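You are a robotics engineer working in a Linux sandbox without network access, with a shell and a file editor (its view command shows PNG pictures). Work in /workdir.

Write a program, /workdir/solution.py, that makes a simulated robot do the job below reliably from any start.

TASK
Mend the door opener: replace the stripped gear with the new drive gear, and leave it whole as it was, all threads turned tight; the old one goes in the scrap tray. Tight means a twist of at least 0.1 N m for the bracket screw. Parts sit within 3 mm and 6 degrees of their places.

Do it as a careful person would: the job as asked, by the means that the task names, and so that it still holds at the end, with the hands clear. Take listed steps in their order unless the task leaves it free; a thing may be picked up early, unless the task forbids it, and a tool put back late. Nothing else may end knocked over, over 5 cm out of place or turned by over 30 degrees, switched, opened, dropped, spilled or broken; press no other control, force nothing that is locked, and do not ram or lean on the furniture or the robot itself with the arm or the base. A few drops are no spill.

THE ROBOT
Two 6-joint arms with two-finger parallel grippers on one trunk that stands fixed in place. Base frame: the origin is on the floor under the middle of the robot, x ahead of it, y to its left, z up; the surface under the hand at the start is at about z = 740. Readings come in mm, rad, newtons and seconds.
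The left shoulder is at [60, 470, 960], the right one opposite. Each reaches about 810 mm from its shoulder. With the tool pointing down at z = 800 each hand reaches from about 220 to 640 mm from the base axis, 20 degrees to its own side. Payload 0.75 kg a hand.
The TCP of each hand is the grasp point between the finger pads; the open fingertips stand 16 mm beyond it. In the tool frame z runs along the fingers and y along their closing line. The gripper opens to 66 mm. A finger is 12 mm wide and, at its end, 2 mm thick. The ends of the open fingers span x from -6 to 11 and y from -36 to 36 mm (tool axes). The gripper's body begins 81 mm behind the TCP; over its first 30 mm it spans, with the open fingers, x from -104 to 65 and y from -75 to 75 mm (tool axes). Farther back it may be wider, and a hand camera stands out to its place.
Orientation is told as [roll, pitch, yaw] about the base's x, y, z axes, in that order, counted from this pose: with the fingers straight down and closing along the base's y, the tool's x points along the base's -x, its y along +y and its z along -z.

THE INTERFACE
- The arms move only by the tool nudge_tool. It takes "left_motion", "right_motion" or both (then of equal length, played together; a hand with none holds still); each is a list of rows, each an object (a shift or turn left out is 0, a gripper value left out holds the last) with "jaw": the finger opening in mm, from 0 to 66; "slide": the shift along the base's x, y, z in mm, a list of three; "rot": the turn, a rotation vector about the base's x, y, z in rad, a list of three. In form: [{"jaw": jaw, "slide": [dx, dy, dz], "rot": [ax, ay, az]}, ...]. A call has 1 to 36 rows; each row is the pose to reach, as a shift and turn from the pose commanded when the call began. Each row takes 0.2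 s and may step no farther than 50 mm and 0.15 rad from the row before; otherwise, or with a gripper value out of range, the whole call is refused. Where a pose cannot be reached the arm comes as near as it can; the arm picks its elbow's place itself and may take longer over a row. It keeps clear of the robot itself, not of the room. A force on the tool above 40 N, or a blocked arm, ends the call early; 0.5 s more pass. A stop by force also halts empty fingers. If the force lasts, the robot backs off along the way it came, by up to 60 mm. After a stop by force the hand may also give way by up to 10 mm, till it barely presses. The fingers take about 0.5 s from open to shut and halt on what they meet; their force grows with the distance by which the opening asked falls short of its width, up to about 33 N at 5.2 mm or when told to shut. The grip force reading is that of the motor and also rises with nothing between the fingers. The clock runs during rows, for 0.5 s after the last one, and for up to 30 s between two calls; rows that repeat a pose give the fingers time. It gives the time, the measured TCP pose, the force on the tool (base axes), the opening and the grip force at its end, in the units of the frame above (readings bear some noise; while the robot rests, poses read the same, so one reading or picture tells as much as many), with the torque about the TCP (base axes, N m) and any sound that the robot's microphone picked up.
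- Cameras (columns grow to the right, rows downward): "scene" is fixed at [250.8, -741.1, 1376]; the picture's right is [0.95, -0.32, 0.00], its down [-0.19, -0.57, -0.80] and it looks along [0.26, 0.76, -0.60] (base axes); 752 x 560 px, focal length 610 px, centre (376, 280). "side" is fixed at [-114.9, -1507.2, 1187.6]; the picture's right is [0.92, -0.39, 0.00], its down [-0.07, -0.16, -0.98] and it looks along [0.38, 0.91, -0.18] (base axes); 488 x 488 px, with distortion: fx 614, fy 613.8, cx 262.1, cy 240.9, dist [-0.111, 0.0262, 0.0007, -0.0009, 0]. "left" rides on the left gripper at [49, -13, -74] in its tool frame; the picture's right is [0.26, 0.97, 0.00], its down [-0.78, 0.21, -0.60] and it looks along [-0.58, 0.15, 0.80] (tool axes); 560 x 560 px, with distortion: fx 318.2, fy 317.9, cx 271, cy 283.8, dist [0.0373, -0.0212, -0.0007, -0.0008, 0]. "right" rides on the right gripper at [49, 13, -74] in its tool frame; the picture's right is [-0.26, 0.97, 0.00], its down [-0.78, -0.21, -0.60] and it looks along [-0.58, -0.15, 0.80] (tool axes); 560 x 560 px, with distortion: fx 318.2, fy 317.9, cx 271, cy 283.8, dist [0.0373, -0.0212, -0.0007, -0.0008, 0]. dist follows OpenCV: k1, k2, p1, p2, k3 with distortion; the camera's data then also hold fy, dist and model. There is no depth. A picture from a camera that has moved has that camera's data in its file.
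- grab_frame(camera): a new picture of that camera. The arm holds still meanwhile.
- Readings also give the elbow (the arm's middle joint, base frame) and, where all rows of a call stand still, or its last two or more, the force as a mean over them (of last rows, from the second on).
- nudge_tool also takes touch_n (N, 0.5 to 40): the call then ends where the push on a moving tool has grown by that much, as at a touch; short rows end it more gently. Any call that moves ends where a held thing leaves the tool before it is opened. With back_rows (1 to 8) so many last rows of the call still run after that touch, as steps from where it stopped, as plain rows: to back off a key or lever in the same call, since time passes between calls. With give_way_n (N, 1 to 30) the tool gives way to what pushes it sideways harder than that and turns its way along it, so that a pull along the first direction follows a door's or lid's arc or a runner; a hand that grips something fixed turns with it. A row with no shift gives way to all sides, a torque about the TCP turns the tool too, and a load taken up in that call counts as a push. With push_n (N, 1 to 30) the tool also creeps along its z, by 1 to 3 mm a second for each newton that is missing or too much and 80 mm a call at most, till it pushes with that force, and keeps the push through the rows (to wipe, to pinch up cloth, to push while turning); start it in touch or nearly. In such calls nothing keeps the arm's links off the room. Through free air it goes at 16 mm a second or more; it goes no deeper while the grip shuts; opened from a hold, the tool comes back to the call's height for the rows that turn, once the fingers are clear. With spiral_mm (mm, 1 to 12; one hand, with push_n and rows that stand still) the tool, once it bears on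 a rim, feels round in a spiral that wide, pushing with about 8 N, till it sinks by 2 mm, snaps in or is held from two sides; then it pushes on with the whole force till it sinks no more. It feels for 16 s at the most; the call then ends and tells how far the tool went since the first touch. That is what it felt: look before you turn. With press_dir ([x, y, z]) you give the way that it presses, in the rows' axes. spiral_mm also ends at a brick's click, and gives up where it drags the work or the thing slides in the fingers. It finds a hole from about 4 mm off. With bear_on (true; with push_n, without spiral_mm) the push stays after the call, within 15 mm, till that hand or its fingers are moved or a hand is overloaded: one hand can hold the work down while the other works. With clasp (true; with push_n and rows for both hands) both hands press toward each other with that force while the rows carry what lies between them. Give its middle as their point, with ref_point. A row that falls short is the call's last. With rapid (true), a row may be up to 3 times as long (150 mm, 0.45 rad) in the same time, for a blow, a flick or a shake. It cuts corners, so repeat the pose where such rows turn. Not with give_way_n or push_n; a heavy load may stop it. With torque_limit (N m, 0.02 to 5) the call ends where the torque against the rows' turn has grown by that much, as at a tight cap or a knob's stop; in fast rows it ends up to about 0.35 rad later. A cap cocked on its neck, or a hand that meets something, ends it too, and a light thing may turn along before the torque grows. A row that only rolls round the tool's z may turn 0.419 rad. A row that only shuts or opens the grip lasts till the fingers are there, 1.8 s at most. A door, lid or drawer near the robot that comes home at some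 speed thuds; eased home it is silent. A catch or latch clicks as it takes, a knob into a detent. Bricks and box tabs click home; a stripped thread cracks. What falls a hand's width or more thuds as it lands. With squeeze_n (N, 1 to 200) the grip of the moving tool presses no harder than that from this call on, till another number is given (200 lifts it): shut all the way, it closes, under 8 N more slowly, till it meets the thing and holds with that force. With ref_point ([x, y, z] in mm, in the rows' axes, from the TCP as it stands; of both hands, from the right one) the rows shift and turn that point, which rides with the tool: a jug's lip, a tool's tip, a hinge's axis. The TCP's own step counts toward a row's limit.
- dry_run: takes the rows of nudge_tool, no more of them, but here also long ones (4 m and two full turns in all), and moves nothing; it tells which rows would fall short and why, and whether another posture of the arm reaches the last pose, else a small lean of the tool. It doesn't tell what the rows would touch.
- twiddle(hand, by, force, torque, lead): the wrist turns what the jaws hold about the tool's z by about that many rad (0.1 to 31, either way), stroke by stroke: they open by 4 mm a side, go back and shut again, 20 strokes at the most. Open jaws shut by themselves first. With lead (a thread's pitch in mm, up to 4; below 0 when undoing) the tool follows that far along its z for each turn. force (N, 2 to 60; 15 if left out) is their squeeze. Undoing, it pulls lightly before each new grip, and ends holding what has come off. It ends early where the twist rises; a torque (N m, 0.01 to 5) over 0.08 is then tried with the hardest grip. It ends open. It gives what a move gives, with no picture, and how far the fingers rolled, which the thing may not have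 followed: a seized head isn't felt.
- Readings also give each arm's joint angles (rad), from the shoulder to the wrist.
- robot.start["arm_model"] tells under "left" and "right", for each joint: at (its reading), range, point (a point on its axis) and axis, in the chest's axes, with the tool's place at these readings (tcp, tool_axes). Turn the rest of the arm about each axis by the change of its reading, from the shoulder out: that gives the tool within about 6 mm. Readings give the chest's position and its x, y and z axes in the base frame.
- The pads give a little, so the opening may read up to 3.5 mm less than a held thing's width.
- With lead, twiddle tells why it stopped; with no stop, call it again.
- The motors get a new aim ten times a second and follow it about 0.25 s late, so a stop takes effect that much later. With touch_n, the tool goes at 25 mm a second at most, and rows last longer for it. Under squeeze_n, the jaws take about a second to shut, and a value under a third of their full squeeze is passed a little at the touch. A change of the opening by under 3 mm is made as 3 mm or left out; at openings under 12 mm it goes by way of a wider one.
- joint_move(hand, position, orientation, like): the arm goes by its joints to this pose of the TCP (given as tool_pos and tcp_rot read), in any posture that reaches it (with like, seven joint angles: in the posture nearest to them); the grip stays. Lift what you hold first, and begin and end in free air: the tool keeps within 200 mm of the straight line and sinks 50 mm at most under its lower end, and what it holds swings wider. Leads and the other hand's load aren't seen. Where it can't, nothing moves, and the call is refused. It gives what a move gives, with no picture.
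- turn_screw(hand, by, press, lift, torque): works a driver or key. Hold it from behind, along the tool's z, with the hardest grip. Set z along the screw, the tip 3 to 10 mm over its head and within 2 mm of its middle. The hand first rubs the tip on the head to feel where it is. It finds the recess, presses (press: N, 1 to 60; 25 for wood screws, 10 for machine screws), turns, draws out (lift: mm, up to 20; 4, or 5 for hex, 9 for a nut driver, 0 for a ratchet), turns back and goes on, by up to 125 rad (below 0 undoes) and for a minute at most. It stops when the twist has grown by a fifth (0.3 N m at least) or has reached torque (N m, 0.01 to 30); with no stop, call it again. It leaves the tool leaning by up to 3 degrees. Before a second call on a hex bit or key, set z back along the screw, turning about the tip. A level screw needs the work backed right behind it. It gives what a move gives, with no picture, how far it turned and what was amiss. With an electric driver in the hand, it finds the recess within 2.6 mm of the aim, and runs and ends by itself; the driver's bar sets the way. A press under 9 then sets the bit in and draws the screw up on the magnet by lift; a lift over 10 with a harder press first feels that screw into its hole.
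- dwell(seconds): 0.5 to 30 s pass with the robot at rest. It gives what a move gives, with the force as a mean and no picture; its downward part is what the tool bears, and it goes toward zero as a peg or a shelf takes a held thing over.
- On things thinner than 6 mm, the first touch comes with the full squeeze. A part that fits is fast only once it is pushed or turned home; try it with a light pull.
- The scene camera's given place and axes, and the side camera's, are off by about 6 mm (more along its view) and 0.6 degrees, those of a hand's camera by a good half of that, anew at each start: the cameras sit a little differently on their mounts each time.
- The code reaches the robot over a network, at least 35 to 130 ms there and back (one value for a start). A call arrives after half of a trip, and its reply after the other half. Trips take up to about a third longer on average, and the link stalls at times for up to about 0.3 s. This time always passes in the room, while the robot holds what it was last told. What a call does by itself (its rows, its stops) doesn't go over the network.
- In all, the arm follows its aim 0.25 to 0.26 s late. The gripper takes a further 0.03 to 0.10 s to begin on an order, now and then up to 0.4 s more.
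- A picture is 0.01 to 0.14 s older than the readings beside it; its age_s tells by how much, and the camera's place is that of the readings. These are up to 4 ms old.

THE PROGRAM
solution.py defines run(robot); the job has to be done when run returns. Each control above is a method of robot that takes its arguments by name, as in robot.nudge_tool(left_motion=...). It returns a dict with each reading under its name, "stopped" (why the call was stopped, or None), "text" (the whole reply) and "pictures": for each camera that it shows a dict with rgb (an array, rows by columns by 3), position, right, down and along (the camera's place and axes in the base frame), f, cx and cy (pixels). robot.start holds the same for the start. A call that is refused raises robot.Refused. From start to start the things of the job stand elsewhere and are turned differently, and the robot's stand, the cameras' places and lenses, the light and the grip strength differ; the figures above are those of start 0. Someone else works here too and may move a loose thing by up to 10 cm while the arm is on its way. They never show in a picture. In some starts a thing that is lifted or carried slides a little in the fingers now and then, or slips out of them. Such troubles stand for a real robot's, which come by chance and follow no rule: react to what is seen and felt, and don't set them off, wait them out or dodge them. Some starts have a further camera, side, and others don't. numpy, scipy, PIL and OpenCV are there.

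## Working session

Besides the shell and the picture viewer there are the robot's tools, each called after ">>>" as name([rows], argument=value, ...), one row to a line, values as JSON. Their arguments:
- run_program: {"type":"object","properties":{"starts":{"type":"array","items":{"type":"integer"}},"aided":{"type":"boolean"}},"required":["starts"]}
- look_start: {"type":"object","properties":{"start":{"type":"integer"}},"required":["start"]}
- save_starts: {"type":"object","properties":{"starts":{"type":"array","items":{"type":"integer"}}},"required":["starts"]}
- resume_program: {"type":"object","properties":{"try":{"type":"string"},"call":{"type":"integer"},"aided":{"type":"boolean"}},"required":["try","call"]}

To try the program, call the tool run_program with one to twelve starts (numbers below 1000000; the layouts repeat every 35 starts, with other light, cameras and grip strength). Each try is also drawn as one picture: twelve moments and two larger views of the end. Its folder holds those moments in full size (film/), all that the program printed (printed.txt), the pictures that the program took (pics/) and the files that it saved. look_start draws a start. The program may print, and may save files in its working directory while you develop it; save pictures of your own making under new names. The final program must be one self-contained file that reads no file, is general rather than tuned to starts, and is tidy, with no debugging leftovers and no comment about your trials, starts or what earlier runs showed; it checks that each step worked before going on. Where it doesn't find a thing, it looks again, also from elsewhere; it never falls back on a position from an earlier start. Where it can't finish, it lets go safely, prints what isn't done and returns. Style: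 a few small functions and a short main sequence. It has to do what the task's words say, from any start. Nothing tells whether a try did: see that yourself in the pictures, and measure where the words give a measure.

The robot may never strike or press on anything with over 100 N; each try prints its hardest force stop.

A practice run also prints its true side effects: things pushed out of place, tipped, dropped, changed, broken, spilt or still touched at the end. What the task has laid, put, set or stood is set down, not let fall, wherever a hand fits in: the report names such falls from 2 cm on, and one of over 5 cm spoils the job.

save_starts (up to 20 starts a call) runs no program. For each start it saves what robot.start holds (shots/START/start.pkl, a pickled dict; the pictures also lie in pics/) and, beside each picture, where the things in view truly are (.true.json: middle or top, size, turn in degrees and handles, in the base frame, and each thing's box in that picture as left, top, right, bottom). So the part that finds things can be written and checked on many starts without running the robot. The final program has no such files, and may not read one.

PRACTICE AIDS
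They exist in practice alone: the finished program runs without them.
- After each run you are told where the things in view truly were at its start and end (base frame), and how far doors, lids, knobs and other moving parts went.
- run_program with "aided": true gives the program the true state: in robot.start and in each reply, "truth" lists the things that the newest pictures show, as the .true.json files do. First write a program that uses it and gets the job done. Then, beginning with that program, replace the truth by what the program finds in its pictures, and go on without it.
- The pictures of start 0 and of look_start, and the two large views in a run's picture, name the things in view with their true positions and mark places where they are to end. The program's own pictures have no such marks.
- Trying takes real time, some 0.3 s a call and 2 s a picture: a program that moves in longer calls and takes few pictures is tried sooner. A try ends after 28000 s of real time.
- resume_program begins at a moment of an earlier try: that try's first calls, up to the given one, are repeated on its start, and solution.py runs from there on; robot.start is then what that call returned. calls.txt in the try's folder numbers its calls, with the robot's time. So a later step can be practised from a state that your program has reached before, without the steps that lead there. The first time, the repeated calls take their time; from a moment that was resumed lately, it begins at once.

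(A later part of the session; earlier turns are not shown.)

```bash
cd /workdir/dev; cat p/b_things.py p/c_arm.py
```

```text
# ---------------------------------------------------------------- the things
# Each frame has its origin in the middle of the thing's underside; the opener's lies under its shaft.

PLATE = np.vstack([
    line((-60.3, -90, 18), (-60.3, 200, 18), (-1, 0, 0), BLUE, 2),
    line((-60, -90.1, 18), (105, -90.1, 18), (0, -1, 0), BLUE, 2, 4),
    line((-60, 200.9, 18), (105, 200.9, 18), (0, 1, 0), BLUE, 2, 4),
    line((105.1, -90, 48.7), (105.1, 120, 48.7), (1, 0, 0), BLUE),
    line((-75.5, -105, 13), (-75.5, 216, 13), (-1, 0, 0), WOOD, 0, 6),
    line((-75, -105.4, 13), (119, -105.4, 13), (0, -1, 0), WOOD, 0, 6),
    line((-75, 216.3, 13), (119, 216.3, 13), (0, 1, 0), WOOD, 0, 6)])
BRACKET = oblong(20, 72, 3.5, BLUE, 3.5, step=2)
BRACKET = BRACKET[abs(BRACKET[:, 1]) > 43]
POSTS = np.vstack([ring(3, 71, -LIGHT, n=12, at=(0, y)) for y in (-58, 58)])
SCREWS = {'left': (0, 58, 77.5), 'right': (0, -58, 77.5)}
HEAD = ring(5.4, 0, -BLUE, n=16)
FITTINGS = np.vstack([ring(13, 85, -BLUE), *(placed(HEAD, pose(p)) for p in SCREWS.values())])
HOLE = ring(4.5, 0, -LIGHT, n=16)
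PINCH = np.array([2., 0, 10])
HOLSTER = pose((0, -60, 5))


class Thing:
    """What a thing looks like, how it is held, and where it is."""
    grain, bridge, turns, phases, sure, shown, play = .1, 6, 2, (0,), .6, .5, .14
    T, held, misses = None, None, 0

    def __init__(self, name, size, edges, colour, mark, **more):
        self.name, self.edges, self.colour, self.mark = name, edges, colour, np.array(mark)
        x, y, z = np.array(size) / [2, 2, 1]
        self.patch, self.height, self.boxes, self.round = size[:2], z, [(-x, -y, 0, x, y, z)], x == y
        self.hull = turned((x, 0), (x, z / 2), (x / 2, z)) if self.round else list(itertools.product((-x, x), (-y, y), (0, z)))
        self.bulk = np.array([(a * x, b * y, 0) for a in (-1, 0, 1) for b in (-1, -.5, 0, .5, 1)
                              if not self.round or a * a + b * b < 1.3])
        self.__dict__.update(more)

    def fit(self, view, T, shift, tilt, reaches=(10, 7, 5, 3, 2, 2), axes=np.eye(3), height=0):
        """The pose near T that fits best, and how well. Shift and tilt are the doubts along and about the axes."""
        view, axes = view.coarser(T[:3, 3], self.grain), np.kron(np.eye(2), axes)
        doubt = axes @ spread(*shift, *tilt, .1) @ axes.T
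        found, good, _ = best_fit(fit(view, self.edges, T @ level((0, 0, 0), phase), apply(T, UP * height), doubt,
                                      reaches=reaches) for phase in self.phases)
        if self.round:
            found = found @ level((0, 0, 0), -heading((inv(T) @ found)[:, 0]))
        return found, good * min(1, view.shows(lay(view, self.edges, found)[1]).mean() / self.shown)

    def guesses(self, view, z):
        """Poses at the height z that the patches of the thing's colour suggest."""
        for patch in view.patches(self.colour, z + self.mark[2], self.patch, self.bridge):
            for yaw in np.linspace(0, 2 * np.pi, 1 if self.round else self.turns, endpoint=False):
                T = patch @ level((0, 0, 0), yaw) @ pose(-self.mark)
                yield T if self.round else level(sweep(view, self.edges, T, 21, count=1)[0][:3, 3], heading(T[:, 0]))

    def search(self, view, z=TABLE, near=None, radius=np.inf):
        """The best fit of the thing, upright at the height z."""
        guesses = [T for T in self.guesses(view, z) if near is None or norm((T - near)[:2, 3]) < radius]
        if near is not None:
            guesses = [T for T in guesses if self.round or T[:2, 0] @ near[:2, 0] > 0]
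            guesses += [pose((x, y, 0)) @ near for x, y in ((0, 0), (18, 18), (18, -18), (-18, 18), (-18, -18))]
        return best_fit(self.fit(view, T, (20, 20, 6), (.02, .02)) for T in guesses)

    def grips(self):
        """Poses of the hand in the frame of the thing: tilted more and more about the closing line."""
        ways = [(0, 1)] if self.round else [(side * np.pi / 2, sign) for side in (-1, 1) for sign in (-1, 1)]
        return [pose(UP * self.pinch, pointing(yaw, sign * tilt)) @ pose(-PINCH)
                for yaw, sign in ways for tilt in np.arange(0, .6 if self.round else .36, .07)]


def make_things():
    gear = dict(mark=(0, 0, 12), grain=1.5, seat=34, pinch=22, width=28.4)
    holes = [ring(3.2, 70, -LIGHT, n=8, at=(0, y)) for y in (5, 55)]
    return dict(
        opener=Thing('opener', (40, 144, 0), np.vstack([PLATE, placed(BRACKET, pose(UP * 72))]), blue, (0, 0, 77),
                     bridge=70, sure=.5,
                     boxes=[(-76, -106, 0, 119, 217, 20), (98, -90, 0, 108, 200, 50), (0, 85, 0, 90, 200, 92),
                            (-55, 95, 0, -5, 195, 55), (-22, -72, 0, 22, 72, 82), (-25, -25, 0, 25, 25, 119)]),
        cap=Thing('shaft cap', (25, 25, 17), ring(11.45, 17, RED, 17), red, (0, 0, 12),
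                  grain=.5, seat=102, pinch=11, width=22.4),
        sprocket=Thing('sprocket', (48, 48, 17), toothed(20, 25.7, 12, 4, DARK, 4), grey, (0, 0, 3),
                       grain=.6, phases=(0, .13, .26, .39), seat=85, pinch=14, width=22.4),
        bracket=Thing('bracket', (40, 144, 14), BRACKET, blue, (0, 0, 5), 
                      grain=.4, bridge=30, play=.02, seat=72, pinch=7, width=39.8),
        old=Thing('stripped gear', (71, 71, 30), ring(34, 13, WOOD, 13, 48), yellow, **gear),
        new=Thing('new gear', (71, 71, 30), np.vstack([ring(34, 13, WHITE, 13, 48), ring(6.3, 30, -LIGHT, n=12)]), white,
                  **gear),
        tray=Thing('scrap tray', (110, 130, 28), oblong(55, 65, 28, RED, 28, 14), red, (0, 0, 20), grain=1.5, turns=1,
                   shown=.3),
        block=Thing('screwdriver block', (70, 162, 70), np.vstack([oblong(35, 81, 70, PALE, 0, 3), *holes]), yellow,
                    (0, -60, 197), patch=(34, 34), turns=24, grain=1, sure=.7, shown=.9),
        driver=Thing('screwdriver', (44, 44, 207), None, yellow, (0, 0, 195), width=24, play=.1,
                     bulk=np.outer(np.arange(0, 200, 20), UP), hull=turned((10, 97), (16, 110), (16, 135))))
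# ---------------------------------------------------------------- the arms

FINGERS = np.array([(2, 28, 8, 9), (2, -28, 8, 9), (2, 0, 8, 9), (0, 38, -30, 22), (0, -38, -30, 22)], float)
BODY = np.array([(0, 50, -85, 28), (0, -50, -85, 28), (47, 0, -84, 25), (-80, 0, -105, 28), (-45, 0, -110, 28),
                 (0, 0, -135, 45), (0, 0, -195, 42)], float)


def finger_outline(gap):
    parts = []
    for s in (-1, 1):
        near, far = np.array([8.9, s * (gap / 2 + 1.3), 16]), np.array([-1.2, s * gap / 2, 16])
        back, flank = np.array([-14.7, s * 4.1, -40]), np.array([4., s * 9.05, -20])
        parts += [line(far + [1, 0, 0], far + [9, 0, 0], (0, -s, 0), -LIGHT, 0, .5),
                  line(far + .05 * back, far + .9 * back, (0, -s, 0), -LIGHT, 0, 2.5),
                  line(near + .1 * flank, near + .8 * flank, (1, 0, .5), -LIGHT, 0, 1.6)]
    return np.vstack(parts)


def finger_bulk(gap, side):
    corners = np.array([(-1.2, 0, 16), (8.9, 0, 16), (8.9, 1.5, 16), (-27, 7, -55), (17, 7, -55), (18, 24, -30),
                        (-20, 40, -45)])
    return (corners + [0, gap / 2, 0]) * [1, side, 1]


class Arm:
    """An arm's model, that model's errors as learnt from pictures, and the arm's moves."""
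    JOINTS = [0, 1, 3, 4, 5, 6]
    FRICTION = np.array([.003, .015, .003, .002, .002, .002])
    REACH, LOWEST = 592, 1.2

    def __init__(self, bench, name):
        self.bench, self.name, self.side = bench, name, 1 if name == 'left' else -1
        model, chest = bench.now['arm_model'][name], np.array(bench.now['chest position'])
        self.zero, axes, points = (np.array(model[key])[self.JOINTS] for key in ('at', 'axis', 'point'))
        self.axes, self.points = axes / norm(axes, axis=1)[:, None], points + chest
        self.rest = pose(model['tcp'] + chest, turn(turn_of(np.transpose(model['tool_axes']))))
        self.shoulder = self.points[1]
        self.picture = bench.now['pictures'][name]
        self.mount = inv(self.reading()) @ View(self.picture).T
        self.bias, self.doubt = np.zeros(9), spread(.02, .04, .04, .06, .05, .02, 10, 10, 4)
        self.sag, self.seen_at = np.array([0, .018, .006, 0, 0, 0]), self.joints()
        self.aim, self.load = None, None
        self.home = pose((300, 400 * self.side, 1060), pointing(0))

    def get(self, key):
        return np.array(self.bench.now[f'{self.name}_{key}'])

    def joints(self):
        return self.get('joint angles')[self.JOINTS]

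    def wrist(self):
        return self.joints()[5] * np.sign(self.axes[5] @ self.rest[:3, 2])

    def reading(self):
        return pose(self.get('tool_pos'), Rotation.from_euler('xyz', self.get('tcp_rot')).as_matrix() @ DOWN)

    def forward(self, q):
        """The model's tool pose and Jacobian at the joint angles q."""
        T, axes, points = np.eye(4), [], []
        for axis, point, R in zip(self.axes, self.points, turn(self.axes * (q - self.zero)[:, None])):
            axes.append(T[:3, :3] @ axis)
            points.append(apply(T, point))
            T = T @ pose(point - R @ point, R)
        T = T @ self.rest
        return T, np.vstack([np.cross(axes, T[:3, 3] - points).T, np.transpose(axes)])

    def reading_at(self, q):
        return self.forward(q)[0] @ inv(self.forward(self.joints())[0]) @ self.reading()

    @staticmethod
    def without(J, joint, gap):
        """The turns of the other joints that close the gap; the tool's lean gives way."""
        weight = np.array([1, 1, 1, 30, 30, 30.])
        return np.linalg.lstsq(np.delete(J, joint, 1) * weight[:, None], gap * weight, rcond=None)[0]

    def joints_at(self, reading, q):
        T = reading @ inv(self.reading()) @ self.forward(self.joints())[0]
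        for _ in range(60):
            now, J = self.forward(q)
            d = np.linalg.solve(J, gap_to(now, T))
            if q[2] + d[2] < .1:
                d = np.insert(self.without(J, 2, gap_to(now, T) - J[:, 2] * (.1 - q[2])), 2, .1 - q[2])
            q = q + d / max(1., abs(d).max() / .3)
            if abs(d).max() < 1e-5:
                break
        return q

    def true(self, q=None):
        """Where the tool really is at the joint readings q."""
        return pose(self.bias[6:]) @ self.reading_at((self.joints() if q is None else q) + self.bias[:6])

    def solve(self, T, q, shoulder=None):
        """Joint readings near q for the true pose T, if need be with the shoulder's angle given."""
        q = self.joints_at(pose(-self.bias[6:]) @ T, q + self.bias[:6]) - self.bias[:6]
        if shoulder is not None or q[1] > self.LOWEST:
            q[1] = shoulder or self.LOWEST
            for _ in range(4):
                q += np.insert(self.without(self.forward(q + self.bias[:6])[1], 1, gap_to(self.true(q), T)), 1, 0)
        return q

    # seeing

    def calibrate(self, least):
        """Correct the camera's mount from the outline of the fingers."""
        view, E = View(self.bench.picture(self.name), self.mount), finger_outline(self.get('finger_gap'))
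        T, good, _ = best_fit(fit(view, E, np.eye(4), PINCH, spread(5, 5, 5, .005, .005, .005), pose(p), (7, 5, 3, 2, 2), 4)
                              for p in itertools.product(range(-10, 11, 4), repeat=3))
        say('calibrate', self.name, T[:3, 3], good)  #D
        if good > least:
            self.mount = inv(T) @ self.mount
        return good > least

    def masked(self, tool, load):
        """The last picture as a view from this pose of the tool, less what the fingers and the load hide."""
        view = View(self.picture, tool @ self.mount)
        for side in (-1, 1):
            view = view.without(apply(tool, finger_bulk(self.get('finger_gap'), side)))
        return view.without(apply(tool @ load.held, load.hull)) if load else view

    def view(self, of_load=False):
        """A new picture. Where it shows the opener, that corrects the arm's model."""
        self.picture, where = self.bench.picture(self.name), self.bench.opener.T
        located = where is not None and self.locate(self.masked(self.true(), self.load), self.bench.landmarks(), where)
        view = self.masked(self.true(), None if of_load else self.load)
        view.located = located
        self.bench.note(self, view)  #D
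        return view

    def locate(self, view, E, where):
        q, tool = self.joints(), self.true()
        drift = .0005 + abs(q - self.seen_at)[[0, 1, 2, 2, 2, 5]] * [.012, .012, .012, .012, .012, .0024]
        doubt = self.doubt + spread(*drift, .2, .2, .2)
        H = np.hstack([self.forward(q + self.bias[:6])[1], np.eye(6)[:, :3]])
        S = H @ doubt @ H.T + spread(.1, .1, .1, .001, .001, .001)
        guesses = sweep(view, E, where, 60, 3, 4) if np.trace(S[:3, :3]) > 16 else []
        T, good, left = best_fit(fit(view, E, where, tool[:3, 3], S, guess) for guess in guesses + [where])
        target, gain = where @ inv(T) @ tool, doubt @ H.T @ inv(S)
        say('  locate', self.name, gap_to(tool, target)[:3], np.degrees(gap_to(tool, target)[3:]), good, np.sqrt(np.diag(left))[:3])  #D
        if good < .45:
            return False
        for _ in range(3):
            self.bias = self.bias + gain @ gap_to(self.true(), target)
        self.doubt, self.seen_at = doubt - gain @ (S - left) @ gain.T, q
        return True

    # planning

    def stretch(self, T):
        """From the shoulder to the wrist."""
        return T[:3, 3] - 200 * T[:3, 2] - self.shoulder

    def twist(self, T):
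        """The hand's yaw, counted from the arm's own heading."""
        return heading(turn(-UP * heading(self.stretch(T))) @ np.cross(T[:3, 1], UP))

    def between(self, A, B, shares):
        """Poses on the straight way from A to B, turning the way that the wrist can."""
        yaw = UP * (self.twist(B) - self.twist(A) + heading(self.stretch(B)) - heading(self.stretch(A)))
        rest = turn_of(turn(-yaw) @ B[:3, :3] @ A[:3, :3].T)
        return [pose(A[:3, 3] * (1 - s) + B[:3, 3] * s, turn(yaw * s) @ turn(rest * s) @ A[:3, :3]) for s in shares]

    def within_reach(self, T, spare=12):
        v = self.stretch(T)
        excess = 1 - np.sqrt((self.REACH - spare) ** 2 - v[2] ** 2) / norm(v[:2])
        return pose(-max(excess, 0) * v * [1, 1, 0]) @ T

    def clearance(self, T, whole=True):
        """How far the forearm and the hand stay from all things; if whole, also the fingers and their load."""
        v = self.stretch(T)
        rise = UP - v * v[2] / (v @ v)
        elbow = v / 2 + rise / norm(rise) * np.sqrt(max(303 ** 2 - v @ v / 4, 0))
        balls = np.vstack([BODY, FINGERS]) if whole else BODY
        if whole and self.load:
            balls = np.vstack([balls, np.pad(apply(self.load.held, self.load.bulk), ((0, 0), (0, 1)))])
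        P = np.vstack([apply(T, balls[:, :3]), self.shoulder + np.linspace(v, elbow, 7)])
        return (self.bench.distance(P, self.load) - np.r_[balls[:, 3], np.full(7, 32)]).min()

    def room(self, T, whole=True):
        return min(self.clearance(T, whole), 3 * (self.REACH - norm(self.stretch(T))))

    def over(self, T, least=30):
        """The lowest pose above T from which the hand can move sideways."""
        return next((raised(T, h) for h in range(least, 220, 5) if self.clearance(raised(T, h)) > 10), raised(T, least))

    def route(self, A, B):
        """The lowest clear way from A to B."""
        best, enough = (-np.inf, None), min(self.room(A) - 1, self.room(B) - 1, 15)
        for z in range(TABLE + 40, 1120, 30):
            stops = [A, *(self.within_reach(raised(T, z - T[2, 3])) for T in (A, B) if T[2, 3] < z), B]
            room = min(self.room(T) for P, Q in zip(stops, stops[1:])
                       for T in self.between(P, Q, np.linspace(0, 1, 3 + int(norm(gap_to(P, Q)[:3]) / 20))))
            best = max(best, (room, stops), key=first)
            if room >= enough:
                break
        say('  route', self.name, [T[:3, 3].round() for T in best[1]], 'room', best[0], enough)  #D
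        return best[1][1:]

    # moving

    def sync(self):
        """Command the pose that the arm is in, so that the commanded pose is known."""
        self.aim = self.reading_at(self.joints() - self.sag)
        self.bench.call('joint_move', hand=self.name, position=self.aim[:3, 3].tolist(),
                        orientation=Rotation.from_matrix(self.aim[:3, :3] @ DOWN).as_euler('xyz').tolist(),
                        like=np.insert(self.joints(), 2, 0).tolist())

    def send(self, steps, jaw=None, **options):
        """Play shifts and turns from the commanded pose. Tells whether they ran to their end."""
        grip = {} if jaw is None else {'jaw': jaw}
        rows = [dict(slide=d[:3].tolist(), rot=d[3:].tolist(), **grip) for d in steps]
        reply = self.bench.call('nudge_tool', **{self.name + '_motion': rows}, **options)
        stopped = reply['stopped'] or 'out of reach' in reply['text']
        self.aim = moved(self.aim, steps[-1])
        if stopped:
            say('STOPPED', stopped, self.true()[:3, 3], self.get('finger_gap'))  #D
            self.sync()
        return not stopped

    def go(self, T, step=25., stiff=False, free=True):
        """Move straight to the true pose T, leading each joint by its sag and friction."""
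        start, now = self.joints(), self.true()
        half = self.between(now, T, [.5])[0]
        n = int(max(1, np.ceil(norm(gap_to(now, T)[:3]) / step), np.ceil(norm(gap_to(now, half)[3:]) / .055)))
        shares = np.r_[.5, 1:n, n - .3, n - .08, n] / n if n > 1 else [1]
        aims, q, way = [], start, np.zeros(6)
        for P in self.between(now, T, shares):
            last, q = q, self.solve(P, q, start[1] if stiff else None)
            way = np.clip(way + (q - last) / .004, -1, 1)
            aims.append(self.reading_at(q - self.sag + self.FRICTION * way))
        if not self.follow(aims + aims[-1:]):
            return False
        if free:
            off = self.joints() - self.joints_at(self.aim, self.joints())
            slid = (abs(way) == 1) & ((self.joints() - start) * way > .005)
            seen = np.where(slid, off + self.FRICTION * way, np.clip(self.sag, off - self.FRICTION, off + self.FRICTION))
            self.sag = self.sag + .3 * (seen - self.sag)
        return True

    def follow(self, aims):
        d = gap_to(self.aim, aims[0])
        n = int(max(norm(d[:3]) / 45, norm(d[3:]) / .14)) + 1
        aims = [moved(self.aim, d * k / n) for k in range(1, n)] + aims
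        return all(self.send([gap_to(self.aim, A) for A in aims[k:k + 24]]) for k in range(0, len(aims), 24))

    def settle(self, T, tolerance=1., tries=3):
        for _ in range(tries):
            d = gap_to(self.true(), T)
            if norm(d[:3] * [1, 1, .6]) > tolerance or norm(d[3:]) > .025:
                self.go(T, stiff=abs(self.solve(T, self.joints())[1] - self.joints()[1]) < .015)

    def travel(self, T):
        """Go to T round all that is known to stand in the way. The other arm makes room first."""
        for arm in self.bench.arms:
            if arm is not self and arm.true()[1, 3] * arm.side < 350:
                arm.travel_alone(arm.home)
        self.bench.working = self
        self.travel_alone(T)

    def travel_alone(self, T):
        for stop in self.route(self.true(), T):
            if not self.go(stop, 25 if self.load else 35):
                raise Missed(f'the {self.name} arm was stopped on its way')

    def roll(self, angle, wait=0, sink=0, **options):
        """Wait so many rows, bear down, and turn about the tool's own axis."""
        turns = np.linspace(0, angle, int(abs(angle) / .4) + 2)
        return self.send([np.zeros(6)] * wait + [np.r_[-UP * sink, self.aim[:3, 2] * a] for a in turns], **options)

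    def jaw(self, gap, rows=2, **options):
        return self.send([np.zeros(6)] * rows, gap, **options)

    def holds(self):
        return abs(self.get('finger_gap') - self.load.width) < 3.2

    def check_grip(self):
        if not self.holds():
            raise Missed(f'the {self.load.name} is not in the hand')

    def land(self, point, goal, clear, depth):
        """Sink by the shoulder alone while the wrist steers a point of the hand over the goal.

        The point stays clear above the goal until it is centred; then it is led to that depth below it.
        """
        for left in range(20, -1, -1):
            q, tool, step = self.joints(), self.true(), np.zeros(6)
            J, miss = self.forward(q + self.bias[:6])[1], goal - apply(tool, point)
            J = J[:3] + np.cross(J[3:].T, tool[:3, :3] @ point).T
            say('    land', -miss)  #D
            centred = bool(not left or norm(miss[:2]) < .5 and -miss[2] < clear + 1.5)
            step[1] = (miss[2] - depth if centred else np.clip(miss[2] + clear, -4, 0)) / J[2, 1]
            step[3:5] = np.linalg.solve(J[:2, 3:5], miss[:2] - J[:2, 1] * step[1] if centred else .8 * miss[:2])
            aim = self.joints_at(self.aim, q)
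            self.follow([self.reading_at(aim + step * share) for share in (.25, .5, .75) * centred + (1, 1, 1)])
            self.check_grip()
            if centred:
                say('    landed', apply(self.true(), point) - goal, self.get('ft_force'), 20 - left)  #D
                return

    def ease(self, T, way):
        """Go up (way 1) or down to T in short steps, and rock the load where it binds. Tells whether it got there."""
        rock, left = 2, way * (T - self.true())[2, 3]
        while left > 4.5 and rock < 6 and self.holds():
            self.go(raised(T, -way * max(left - 14, -3)), 5, free=False)
            say('   ease', gap_to(T, self.true())[:3], self.get('ft_force'))  #D
            if way * (T - self.true())[2, 3] > max(left - 4, 4.5):
                rock, y = rock + .7, self.true()[:3, 1]
                self.send([np.r_[rock * (np.cross(y, UP) * np.sin(a) + .4 * y * np.sin(2 * a)),
                                 self.load.play * (UP * np.sin(2 * a) + .3 * y * np.sin(3 * a))]
                           for a in np.linspace(0, 2 * np.pi, 17)[1:]])
                say('    rock', gap_to(T, self.true())[:3], self.get('ft_force'))  #D
            left = way * (T - self.true())[2, 3]
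        self.check_grip()
        return left < 4.5

    def press(self, force):
        """Push down in small steps until the tool bears that force or something snaps home."""
        for _ in range(force):
            if self.get('ft_force')[2] > force or 'snap' in self.bench.heard:
                break
            self.send([np.r_[-3 * UP, 0, 0, 0]])
```

```bash
cd /workdir/dev; cat p/d_bench.py p/e_move.py p/f_carry.py
```

```text
# ---------------------------------------------------------------- the bench

PLATFORM = 180, 838


class Bench:
    """The robot, the things before it, and the bare table as far as it has been seen."""

    def __init__(self, robot):
        self.robot, self.now, self.things = robot, robot.start, make_things()
        self.__dict__.update(self.things)
        self.left, self.right = self.arms = Arm(self, 'left'), Arm(self, 'right')
        self.working, self.heard, self.table = self.right, '', np.zeros(MAP.shape[:2], bool)

    def call(self, name, **arguments):
        reply = getattr(self.robot, name)(**arguments)
        if 'left_tool_pos' in reply:
            self.now, self.heard = reply, f"{self.heard} {reply.get('heard', '')}".strip()
        return reply

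    def picture(self, camera):
        return self.call('grab_frame', camera=camera)['pictures'][camera]

    def distance(self, P, *ignored):
        """How far the points P are from the nearest thing, or from the robot's own platform."""
        least = norm(np.maximum(P[:, ::2] - PLATFORM, 0), axis=1)
        for thing in self.things.values():
            if thing.T is not None and thing not in ignored:
                p = ((P - thing.T[:3, 3]) @ thing.T[:3, :3])[:, None]
                low, high = np.hsplit(np.array(thing.boxes), 2)
                d = np.maximum(low - p, p - high)
                least = np.minimum(least, (norm(np.maximum(d, 0), axis=2) + np.minimum(d.max(2), 0)).min(1))
        return least

    def nearest(self, T):
        return min(self.arms, key=lambda arm: norm(T[:3, 3] - arm.shoulder))

    def holder(self):
        return next((arm for arm in self.arms if arm.load), None)

    def on_shaft(self, T):
        return norm((T - self.opener.T)[:2, 3]) < 8 and T[2, 3] > TABLE + 25

    def seat(self, part):
        return raised(self.opener.T, part.seat)

    def landmarks(self):
        """The opener's outline: with the bracket while that is on, and its fittings while the screwdriver is out."""
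        if any(arm.load is self.driver for arm in self.arms):
            return np.vstack([self.opener.edges, FITTINGS])
        return self.opener.edges if self.bracket.T is not None and self.on_shaft(self.bracket.T) else np.vstack([PLATE, POSTS])

    def scene(self):
        view = View(self.picture('scene'))
        self.note(None, view)  #D
        return view

    def lookouts(self, thing):
        """Pictures from ever more places, those nearest to the thing's last place first."""
        yield self.scene()
        places = [(arm, pose((330, y * arm.side, 1050), pointing(0, tilt)))
                  for y in (130, 400, 260) for arm in self.arms for tilt in (0, .45)]
        if thing.T is not None:
            places.sort(key=lambda place: abs(place[1][1, 3] - thing.T[1, 3]))
        for arm, T in places:
            arm.travel(T)
            yield arm.view()
            yield self.scene()

    def find(self, thing, views=()):
        """Find a thing that stands on the table, in these views or else in new ones."""
        for view in itertools.chain(views, self.lookouts(thing)):
            self.map_table(view)
            T, good = thing.search(view)
            say('find', thing.name, None if T is None else T[:3, 3], good)  #D
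            if good > thing.sure:
                thing.T = raised(flat(T), TABLE - T[2, 3])
                return
        raise Failed(f'the {thing.name} was not found')

    def map_table(self, view):
        self.table |= cv2.morphologyEx(brown(*view.plan(TABLE)).astype(np.uint8), cv2.MORPH_CLOSE, np.ones((7, 7))) > 0


def orient(bench, arm):
    """Fit an arm's model to the opener from high above it. Gives that view."""
    arm.doubt = arm.doubt + spread(*[.005] * 6, 2, 2, 2)
    for shift in ((-50, 0, 290), (-90, 40, 290), (-30, -40, 290), (-70, 0, 290)):
        arm.travel(arm.within_reach(pose(apply(bench.opener.T, shift) + [0, 30 * arm.side, 0], pointing(0))))
        view = arm.view()
        if view.located:
            return view
    raise Failed(f'the {arm.name} hand does not see the opener')


def survey(bench):
    """Find all things, and fit each arm's model to the opener."""
    views = [View(bench.now['pictures']['scene'])]
    for arm in bench.arms:
        arm.sync()
        arm.go(pose([*arm.true()[:2, 3], arm.home[2, 3]], pointing(0)), 35)
        for x, y, least in ((0, 0, .9), (80, 0, .85), (40, 70, .8), (40, -70, .7)):
            arm.go(pose((x, y, 0)) @ arm.home, 35)
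            if arm.calibrate(least):
                break
        else:
            raise Failed(f'the {arm.name} camera does not see its fingers')
    views.append(bench.scene())
    bench.find(bench.opener, views)
    for part in (bench.cap, bench.sprocket, bench.bracket, bench.old):
        part.T = bench.seat(part)
    for arm in bench.arms:
        views.insert(0, orient(bench, arm))
    for view in views:
        bench.map_table(view)
    for thing in (bench.block, bench.tray, bench.new):
        bench.find(thing, views)
    bench.driver.T = bench.block.T @ HOLSTER
# ---------------------------------------------------------------- choosing a grip and a place

def stance(arm, part, grip, T, any_yaw):
    """The cost of holding a part at T with this grip, and the part's pose at the best yaw."""
    bench, best = arm.bench, (np.inf, T)
    ahead = heading(T[:3, 3] - arm.shoulder) - heading(-grip[:, 0])
    lift = TABLE + 130 - T[2, 3] if bench.on_shaft(T) else 40
    for option in [level(T[:3, 3], ahead + yaw) for yaw in sorted(np.arange(-5, 6) * .35, key=abs)] if any_yaw else [T]:
        hand = option @ grip
        cost = 50 * lean(hand) + 4 * arm.twist(hand) ** 2 + .3 * max(norm(arm.stretch(hand)) - 565, 0)
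        if cost < best[0] and abs(arm.twist(hand)) < 2.3 and norm(arm.stretch(raised(hand, lift))) < arm.REACH:
            room = min(arm.room(hand, False), arm.room(raised(hand, lift), False))
            if not bench.on_shaft(T) and not part.round:
                room = min(room, bench.distance(apply(option, part.bulk - UP * 15), part, bench.sprocket).min() - 8)
            best = min(best, (cost + 2 * max(15 - room, 0) + 6 * max(3 - room, 0), option), key=first)
    return best


def holds(bench, part, goal=None):
    """Ways to hold a part where it is, or at a goal: the cost, the arm, the grip and the part's pose."""
    if goal is None and part.T is None:
        return [(0, bench.holder(), part.grip, None)]
    pairs = [(bench.holder(), part.grip)] if part.T is None else itertools.product(bench.arms, part.grips())
    T, any_yaw = (part.T, part.round) if goal is None else (goal, part.round or not bench.on_shaft(goal))
    return [(cost, arm, grip, P) for arm, grip in pairs for cost, P in [stance(arm, part, grip, T, any_yaw)]]


def free_spot(bench, part, *trips):
    """The cost and pose of the best bare place for the part.

    Each further trip to that place names a part, its height there, and the holds at the trip's other end.
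    """
    inside = 2 * cv2.distanceTransform(bench.table.astype(np.uint8), cv2.DIST_L2, 3)[::6, ::6].ravel()
    P = np.c_[MAP[::6, ::6].reshape(-1, 2), np.full(len(inside), TABLE)]
    P = P[(inside > 42) & (bench.distance(P, part) > part.patch[0] / 2 + 20)]
    trips = [(thing, z, sorted(ways, key=first)) for thing, z, ways in [(part, 0, holds(bench, part)), *trips]]
    best = 1e5, None
    for p in sorted(P, key=lambda p: norm(p - bench.opener.T[:3, 3])):
        away = p - bench.opener.T[:3, 3]
        cost = norm(away) / 12 + max(away[0], 0) / 6 + sum(ways[0][0] for _, _, ways in trips)
        for thing, z, ways in trips:
            extra = np.inf
            for there, arm, grip, _ in ways:
                if there < ways[0][0] + min(extra, best[0] - cost, 30):
                    extra = min(extra, there - ways[0][0] + stance(arm, thing, grip, level(p + UP * z), True)[0])
            cost += min(extra, 1e6)
        best = min(best, (cost, level(p)), key=first)
    say('free spot', part.name, best[0], None if best[1] is None else best[1][:3, 3])  #D
    return best


def choose(bench, part, goal):
    """The arm, the grip and the part's two poses for one trip to the goal, or to a stop on the way."""
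    def cheapest(goal):
        return min(((a[0] + b[0], *a[1:], b[3]) for a, b in zip(holds(bench, part), holds(bench, part, goal))), key=first)

    cost, *way = cheapest(goal)
    if part.round and part.T is None and (cost > 90 or part.misses % 3 == 0):
        cost, *way = cheapest(bare_place(bench, part))
    elif part.round and part.T is not None and cost > 50:
        relay, stop = free_spot(bench, part, (part, 0, holds(bench, part, goal)))
        if relay < cost - 10 and norm((stop - part.T)[:3, 3]) > 30:
            cost, *way = cheapest(stop)
    say('choose', part.name, way[0].name, 'cost', cost, 'tilt', np.degrees(lean(way[1])), *[f'{T[:3, 3].round()} {way[0].twist(T @ way[1]):.2f} {way[0].clearance(T @ way[1], False):.0f}' for T in way[2:] if T is not None])  #D
    if cost == np.inf:
        raise Failed(f'the {part.name} is out of reach')
    return way


def bare_place(bench, part, *riders):
    """A place on the table for a part, where the riders can later be laid on it."""
    _, place = free_spot(bench, part, *((rider, part.height, holds(bench, rider)) for rider in riders))
    if place is None:
        raise Failed(f'there is no room for the {part.name}')
    return place
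# ---------------------------------------------------------------- moving a part

SHAFT_TOP = 114.5
SHIFTS = [(0, 0, 0), (0, 0, 0), (1.5, 0, 0), (-1.5, 0, 0), (0, 1.5, 0), (0, -1.5, 0)]


def spot(arm, part):
    """Look for the part close to where it should be, and note its place. Tells whether it was seen."""
    view, bench = arm.view(), arm.bench
    if bench.on_shaft(part.T):
        T, good = part.fit(view, part.T, (2, 2, 3), (.01, .01), (5, 3, 2, 2))
        say('spot on shaft', part.name, gap_to(part.T, T)[:3], np.degrees(gap_to(part.T, T)[3:]), good); tell(bench, part.name)  #D
        return view.located and good > .45 and norm(gap_to(part.T, T)[:3]) < 4
    T, good = part.search(view, part.T[2, 3], part.T, 130)
    say('spot', part.name, gap_to(part.T, T)[:3], np.degrees(gap_to(part.T, T)[3:]), good); tell(bench, part.name)  #D
    if good > part.sure:
        part.T = flat(T)
    return good > part.sure


def confirm(arm, thing):
    """Make sure that a thing is still about where it was. If not, find it and start over."""
    was = thing.T
    if not spot(arm, thing):
        if not arm.bench.on_shaft(was):
            arm.bench.find(thing)
        raise Missed(f'the {thing.name} is not where it was')
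    if norm((thing.T - was)[:2, 3]) > 20:
        raise Missed(f'the {thing.name} has moved')


def let_go(arm, place):
    part = arm.load
    arm.jaw(min(part.width + 20, 64))
    arm.load, part.T = None, place
    arm.go(arm.over(arm.true(), 40), 12, free=False)


def take(arm, part, grip, start):
    """Pinch the part and lift it clear."""
    arm.jaw(min(part.width + 24, 64), 1)
    arm.travel(arm.over(start @ grip, 40))
    confirm(arm, part)
    start = level(part.T[:3, 3], heading((start if part.round else part.T)[:, 0]))
    arm.settle(arm.over(start @ grip), 2)
    arm.go(raised(start @ grip, 2), 8)
    arm.settle(start @ grip, 1.3)
    arm.jaw(0, 3, squeeze_n=200)
    say('pinched', part.name, gap_to(start @ grip, arm.true())[:3], arm.get('finger_gap'), arm.get('ft_force'))  #D
    arm.load, part.grip, part.held, part.places, part.T = part, grip, inv(arm.true()) @ start, [start], None
    part.held[1, 3] = 0
    if not arm.ease(raised(arm.over(start @ grip), 4), 1):
        arm.ease(start @ grip, -1)
        let_go(arm, start)
        raise Stuck(f'the {part.name} does not come up')


def in_hand(arm, part):
    """Note how the part sits in the fingers now."""
    view, tool = arm.view(of_load=True), arm.true()
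    axes = turn(UP * heading(np.cross(tool[:3, 1], UP)))
    T, good = part.fit(view, tool @ part.held, (3, .7, 3), (.01, .07), axes=axes, height=part.pinch)
    say('in hand', part.name, gap_to(part.held, inv(tool) @ T)[:3], np.degrees(gap_to(part.held, inv(tool) @ T)[3:]), good, 'at', T[:3, 3], arm.get('finger_gap')); tell(arm.bench, part.name)  #D
    if good > .45:
        part.held = inv(tool) @ T
    arm.check_grip()


def peek(arm, goal, base):
    """Look past the load at the thing that it is to go on. Gives the goal as seen from there."""
    def fault(T):
        view = arm.masked(T, part)
        return norm(T - above) / 400 - view.shows(lay(view, base.edges, was)[1]).mean() - min(arm.room(T), 15) / 30

    part, was = arm.load, base.T
    above = raised(arm.over(goal @ part.grip), 15)
    poses = [above @ pose((x, y, 0)) for x in (0, 30) for y in (-110, -80, -55, 55, 80, 110)]
    arm.travel(sorted(poses, key=fault)[part.misses % 4])
    say('peek', (inv(above) @ arm.true())[:3, 3], fault(arm.true()))  #D
    if base is arm.bench.opener:
        arm.view()
    else:
        confirm(arm, base)
    return pose((base.T - was)[:3, 3]) @ goal


def put(arm, part, goal):
    """Bring the held part over the goal, lower it until it rests, and let go."""
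    bench, hand = arm.bench, goal @ part.grip
    arm.travel(arm.over(hand))
    part.places.insert(0, goal)
    bench.heard = ''
    in_hand(arm, part)
    hand = pose(goal[:3, 3] - (hand @ part.held)[:3, 3]) @ hand
    arm.settle(arm.over(hand), 2)
    if bench.on_shaft(goal):
        arm.land(part.held[:3, 3], apply(bench.opener.T, UP * SHAFT_TOP) + SHIFTS[part.misses % 6], 5, 7)
    arm.ease(hand, -1)
    snaps = part is bench.cap and bench.on_shaft(goal)
    arm.press(25 if snaps else 7)
    say('pressed', gap_to(hand, arm.true())[:3], arm.get('ft_force'))  #D
    if arm.true()[2, 3] > hand[2, 3] + 9 or snaps and 'snap' not in bench.heard:
        arm.go(arm.over(hand), 8, free=False)
        raise Missed(f'the {part.name} does not go down')
    let_go(arm, goal)
    confirm(arm, part)


def move(bench, part, goal, base=None):
    """Move a part to the goal, which may lie on another thing, in one trip or more."""
    for _ in range(3):
        arm, grip, start, end = choose(bench, part, goal)
        if start is not None:
            take(arm, part, grip, start)
        arrives = norm((end - goal)[:3, 3]) < 1
        put(arm, part, peek(arm, end, base) if arrives and base else end)
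        if arrives:
            return
    raise Failed(f'the {part.name} could not be moved')


def recover(bench):
    """After a miss: see where a lost load has gone, and fit the working arm to the opener afresh."""
    arm = bench.working
    part = arm.load
    if part:
        part.misses += 1
    if part and not arm.holds():
        arm.load = None
        arm.go(raised(arm.true(), 25), free=False)
        arm.jaw(64)
        for part.T in part.places:
            arm.travel(arm.over(part.T @ part.grip, 40))
            if part is bench.driver or spot(arm, part):
                break
        else:
            bench.find(part)
    if bench.opener.T is not None:
        orient(bench, arm)
```

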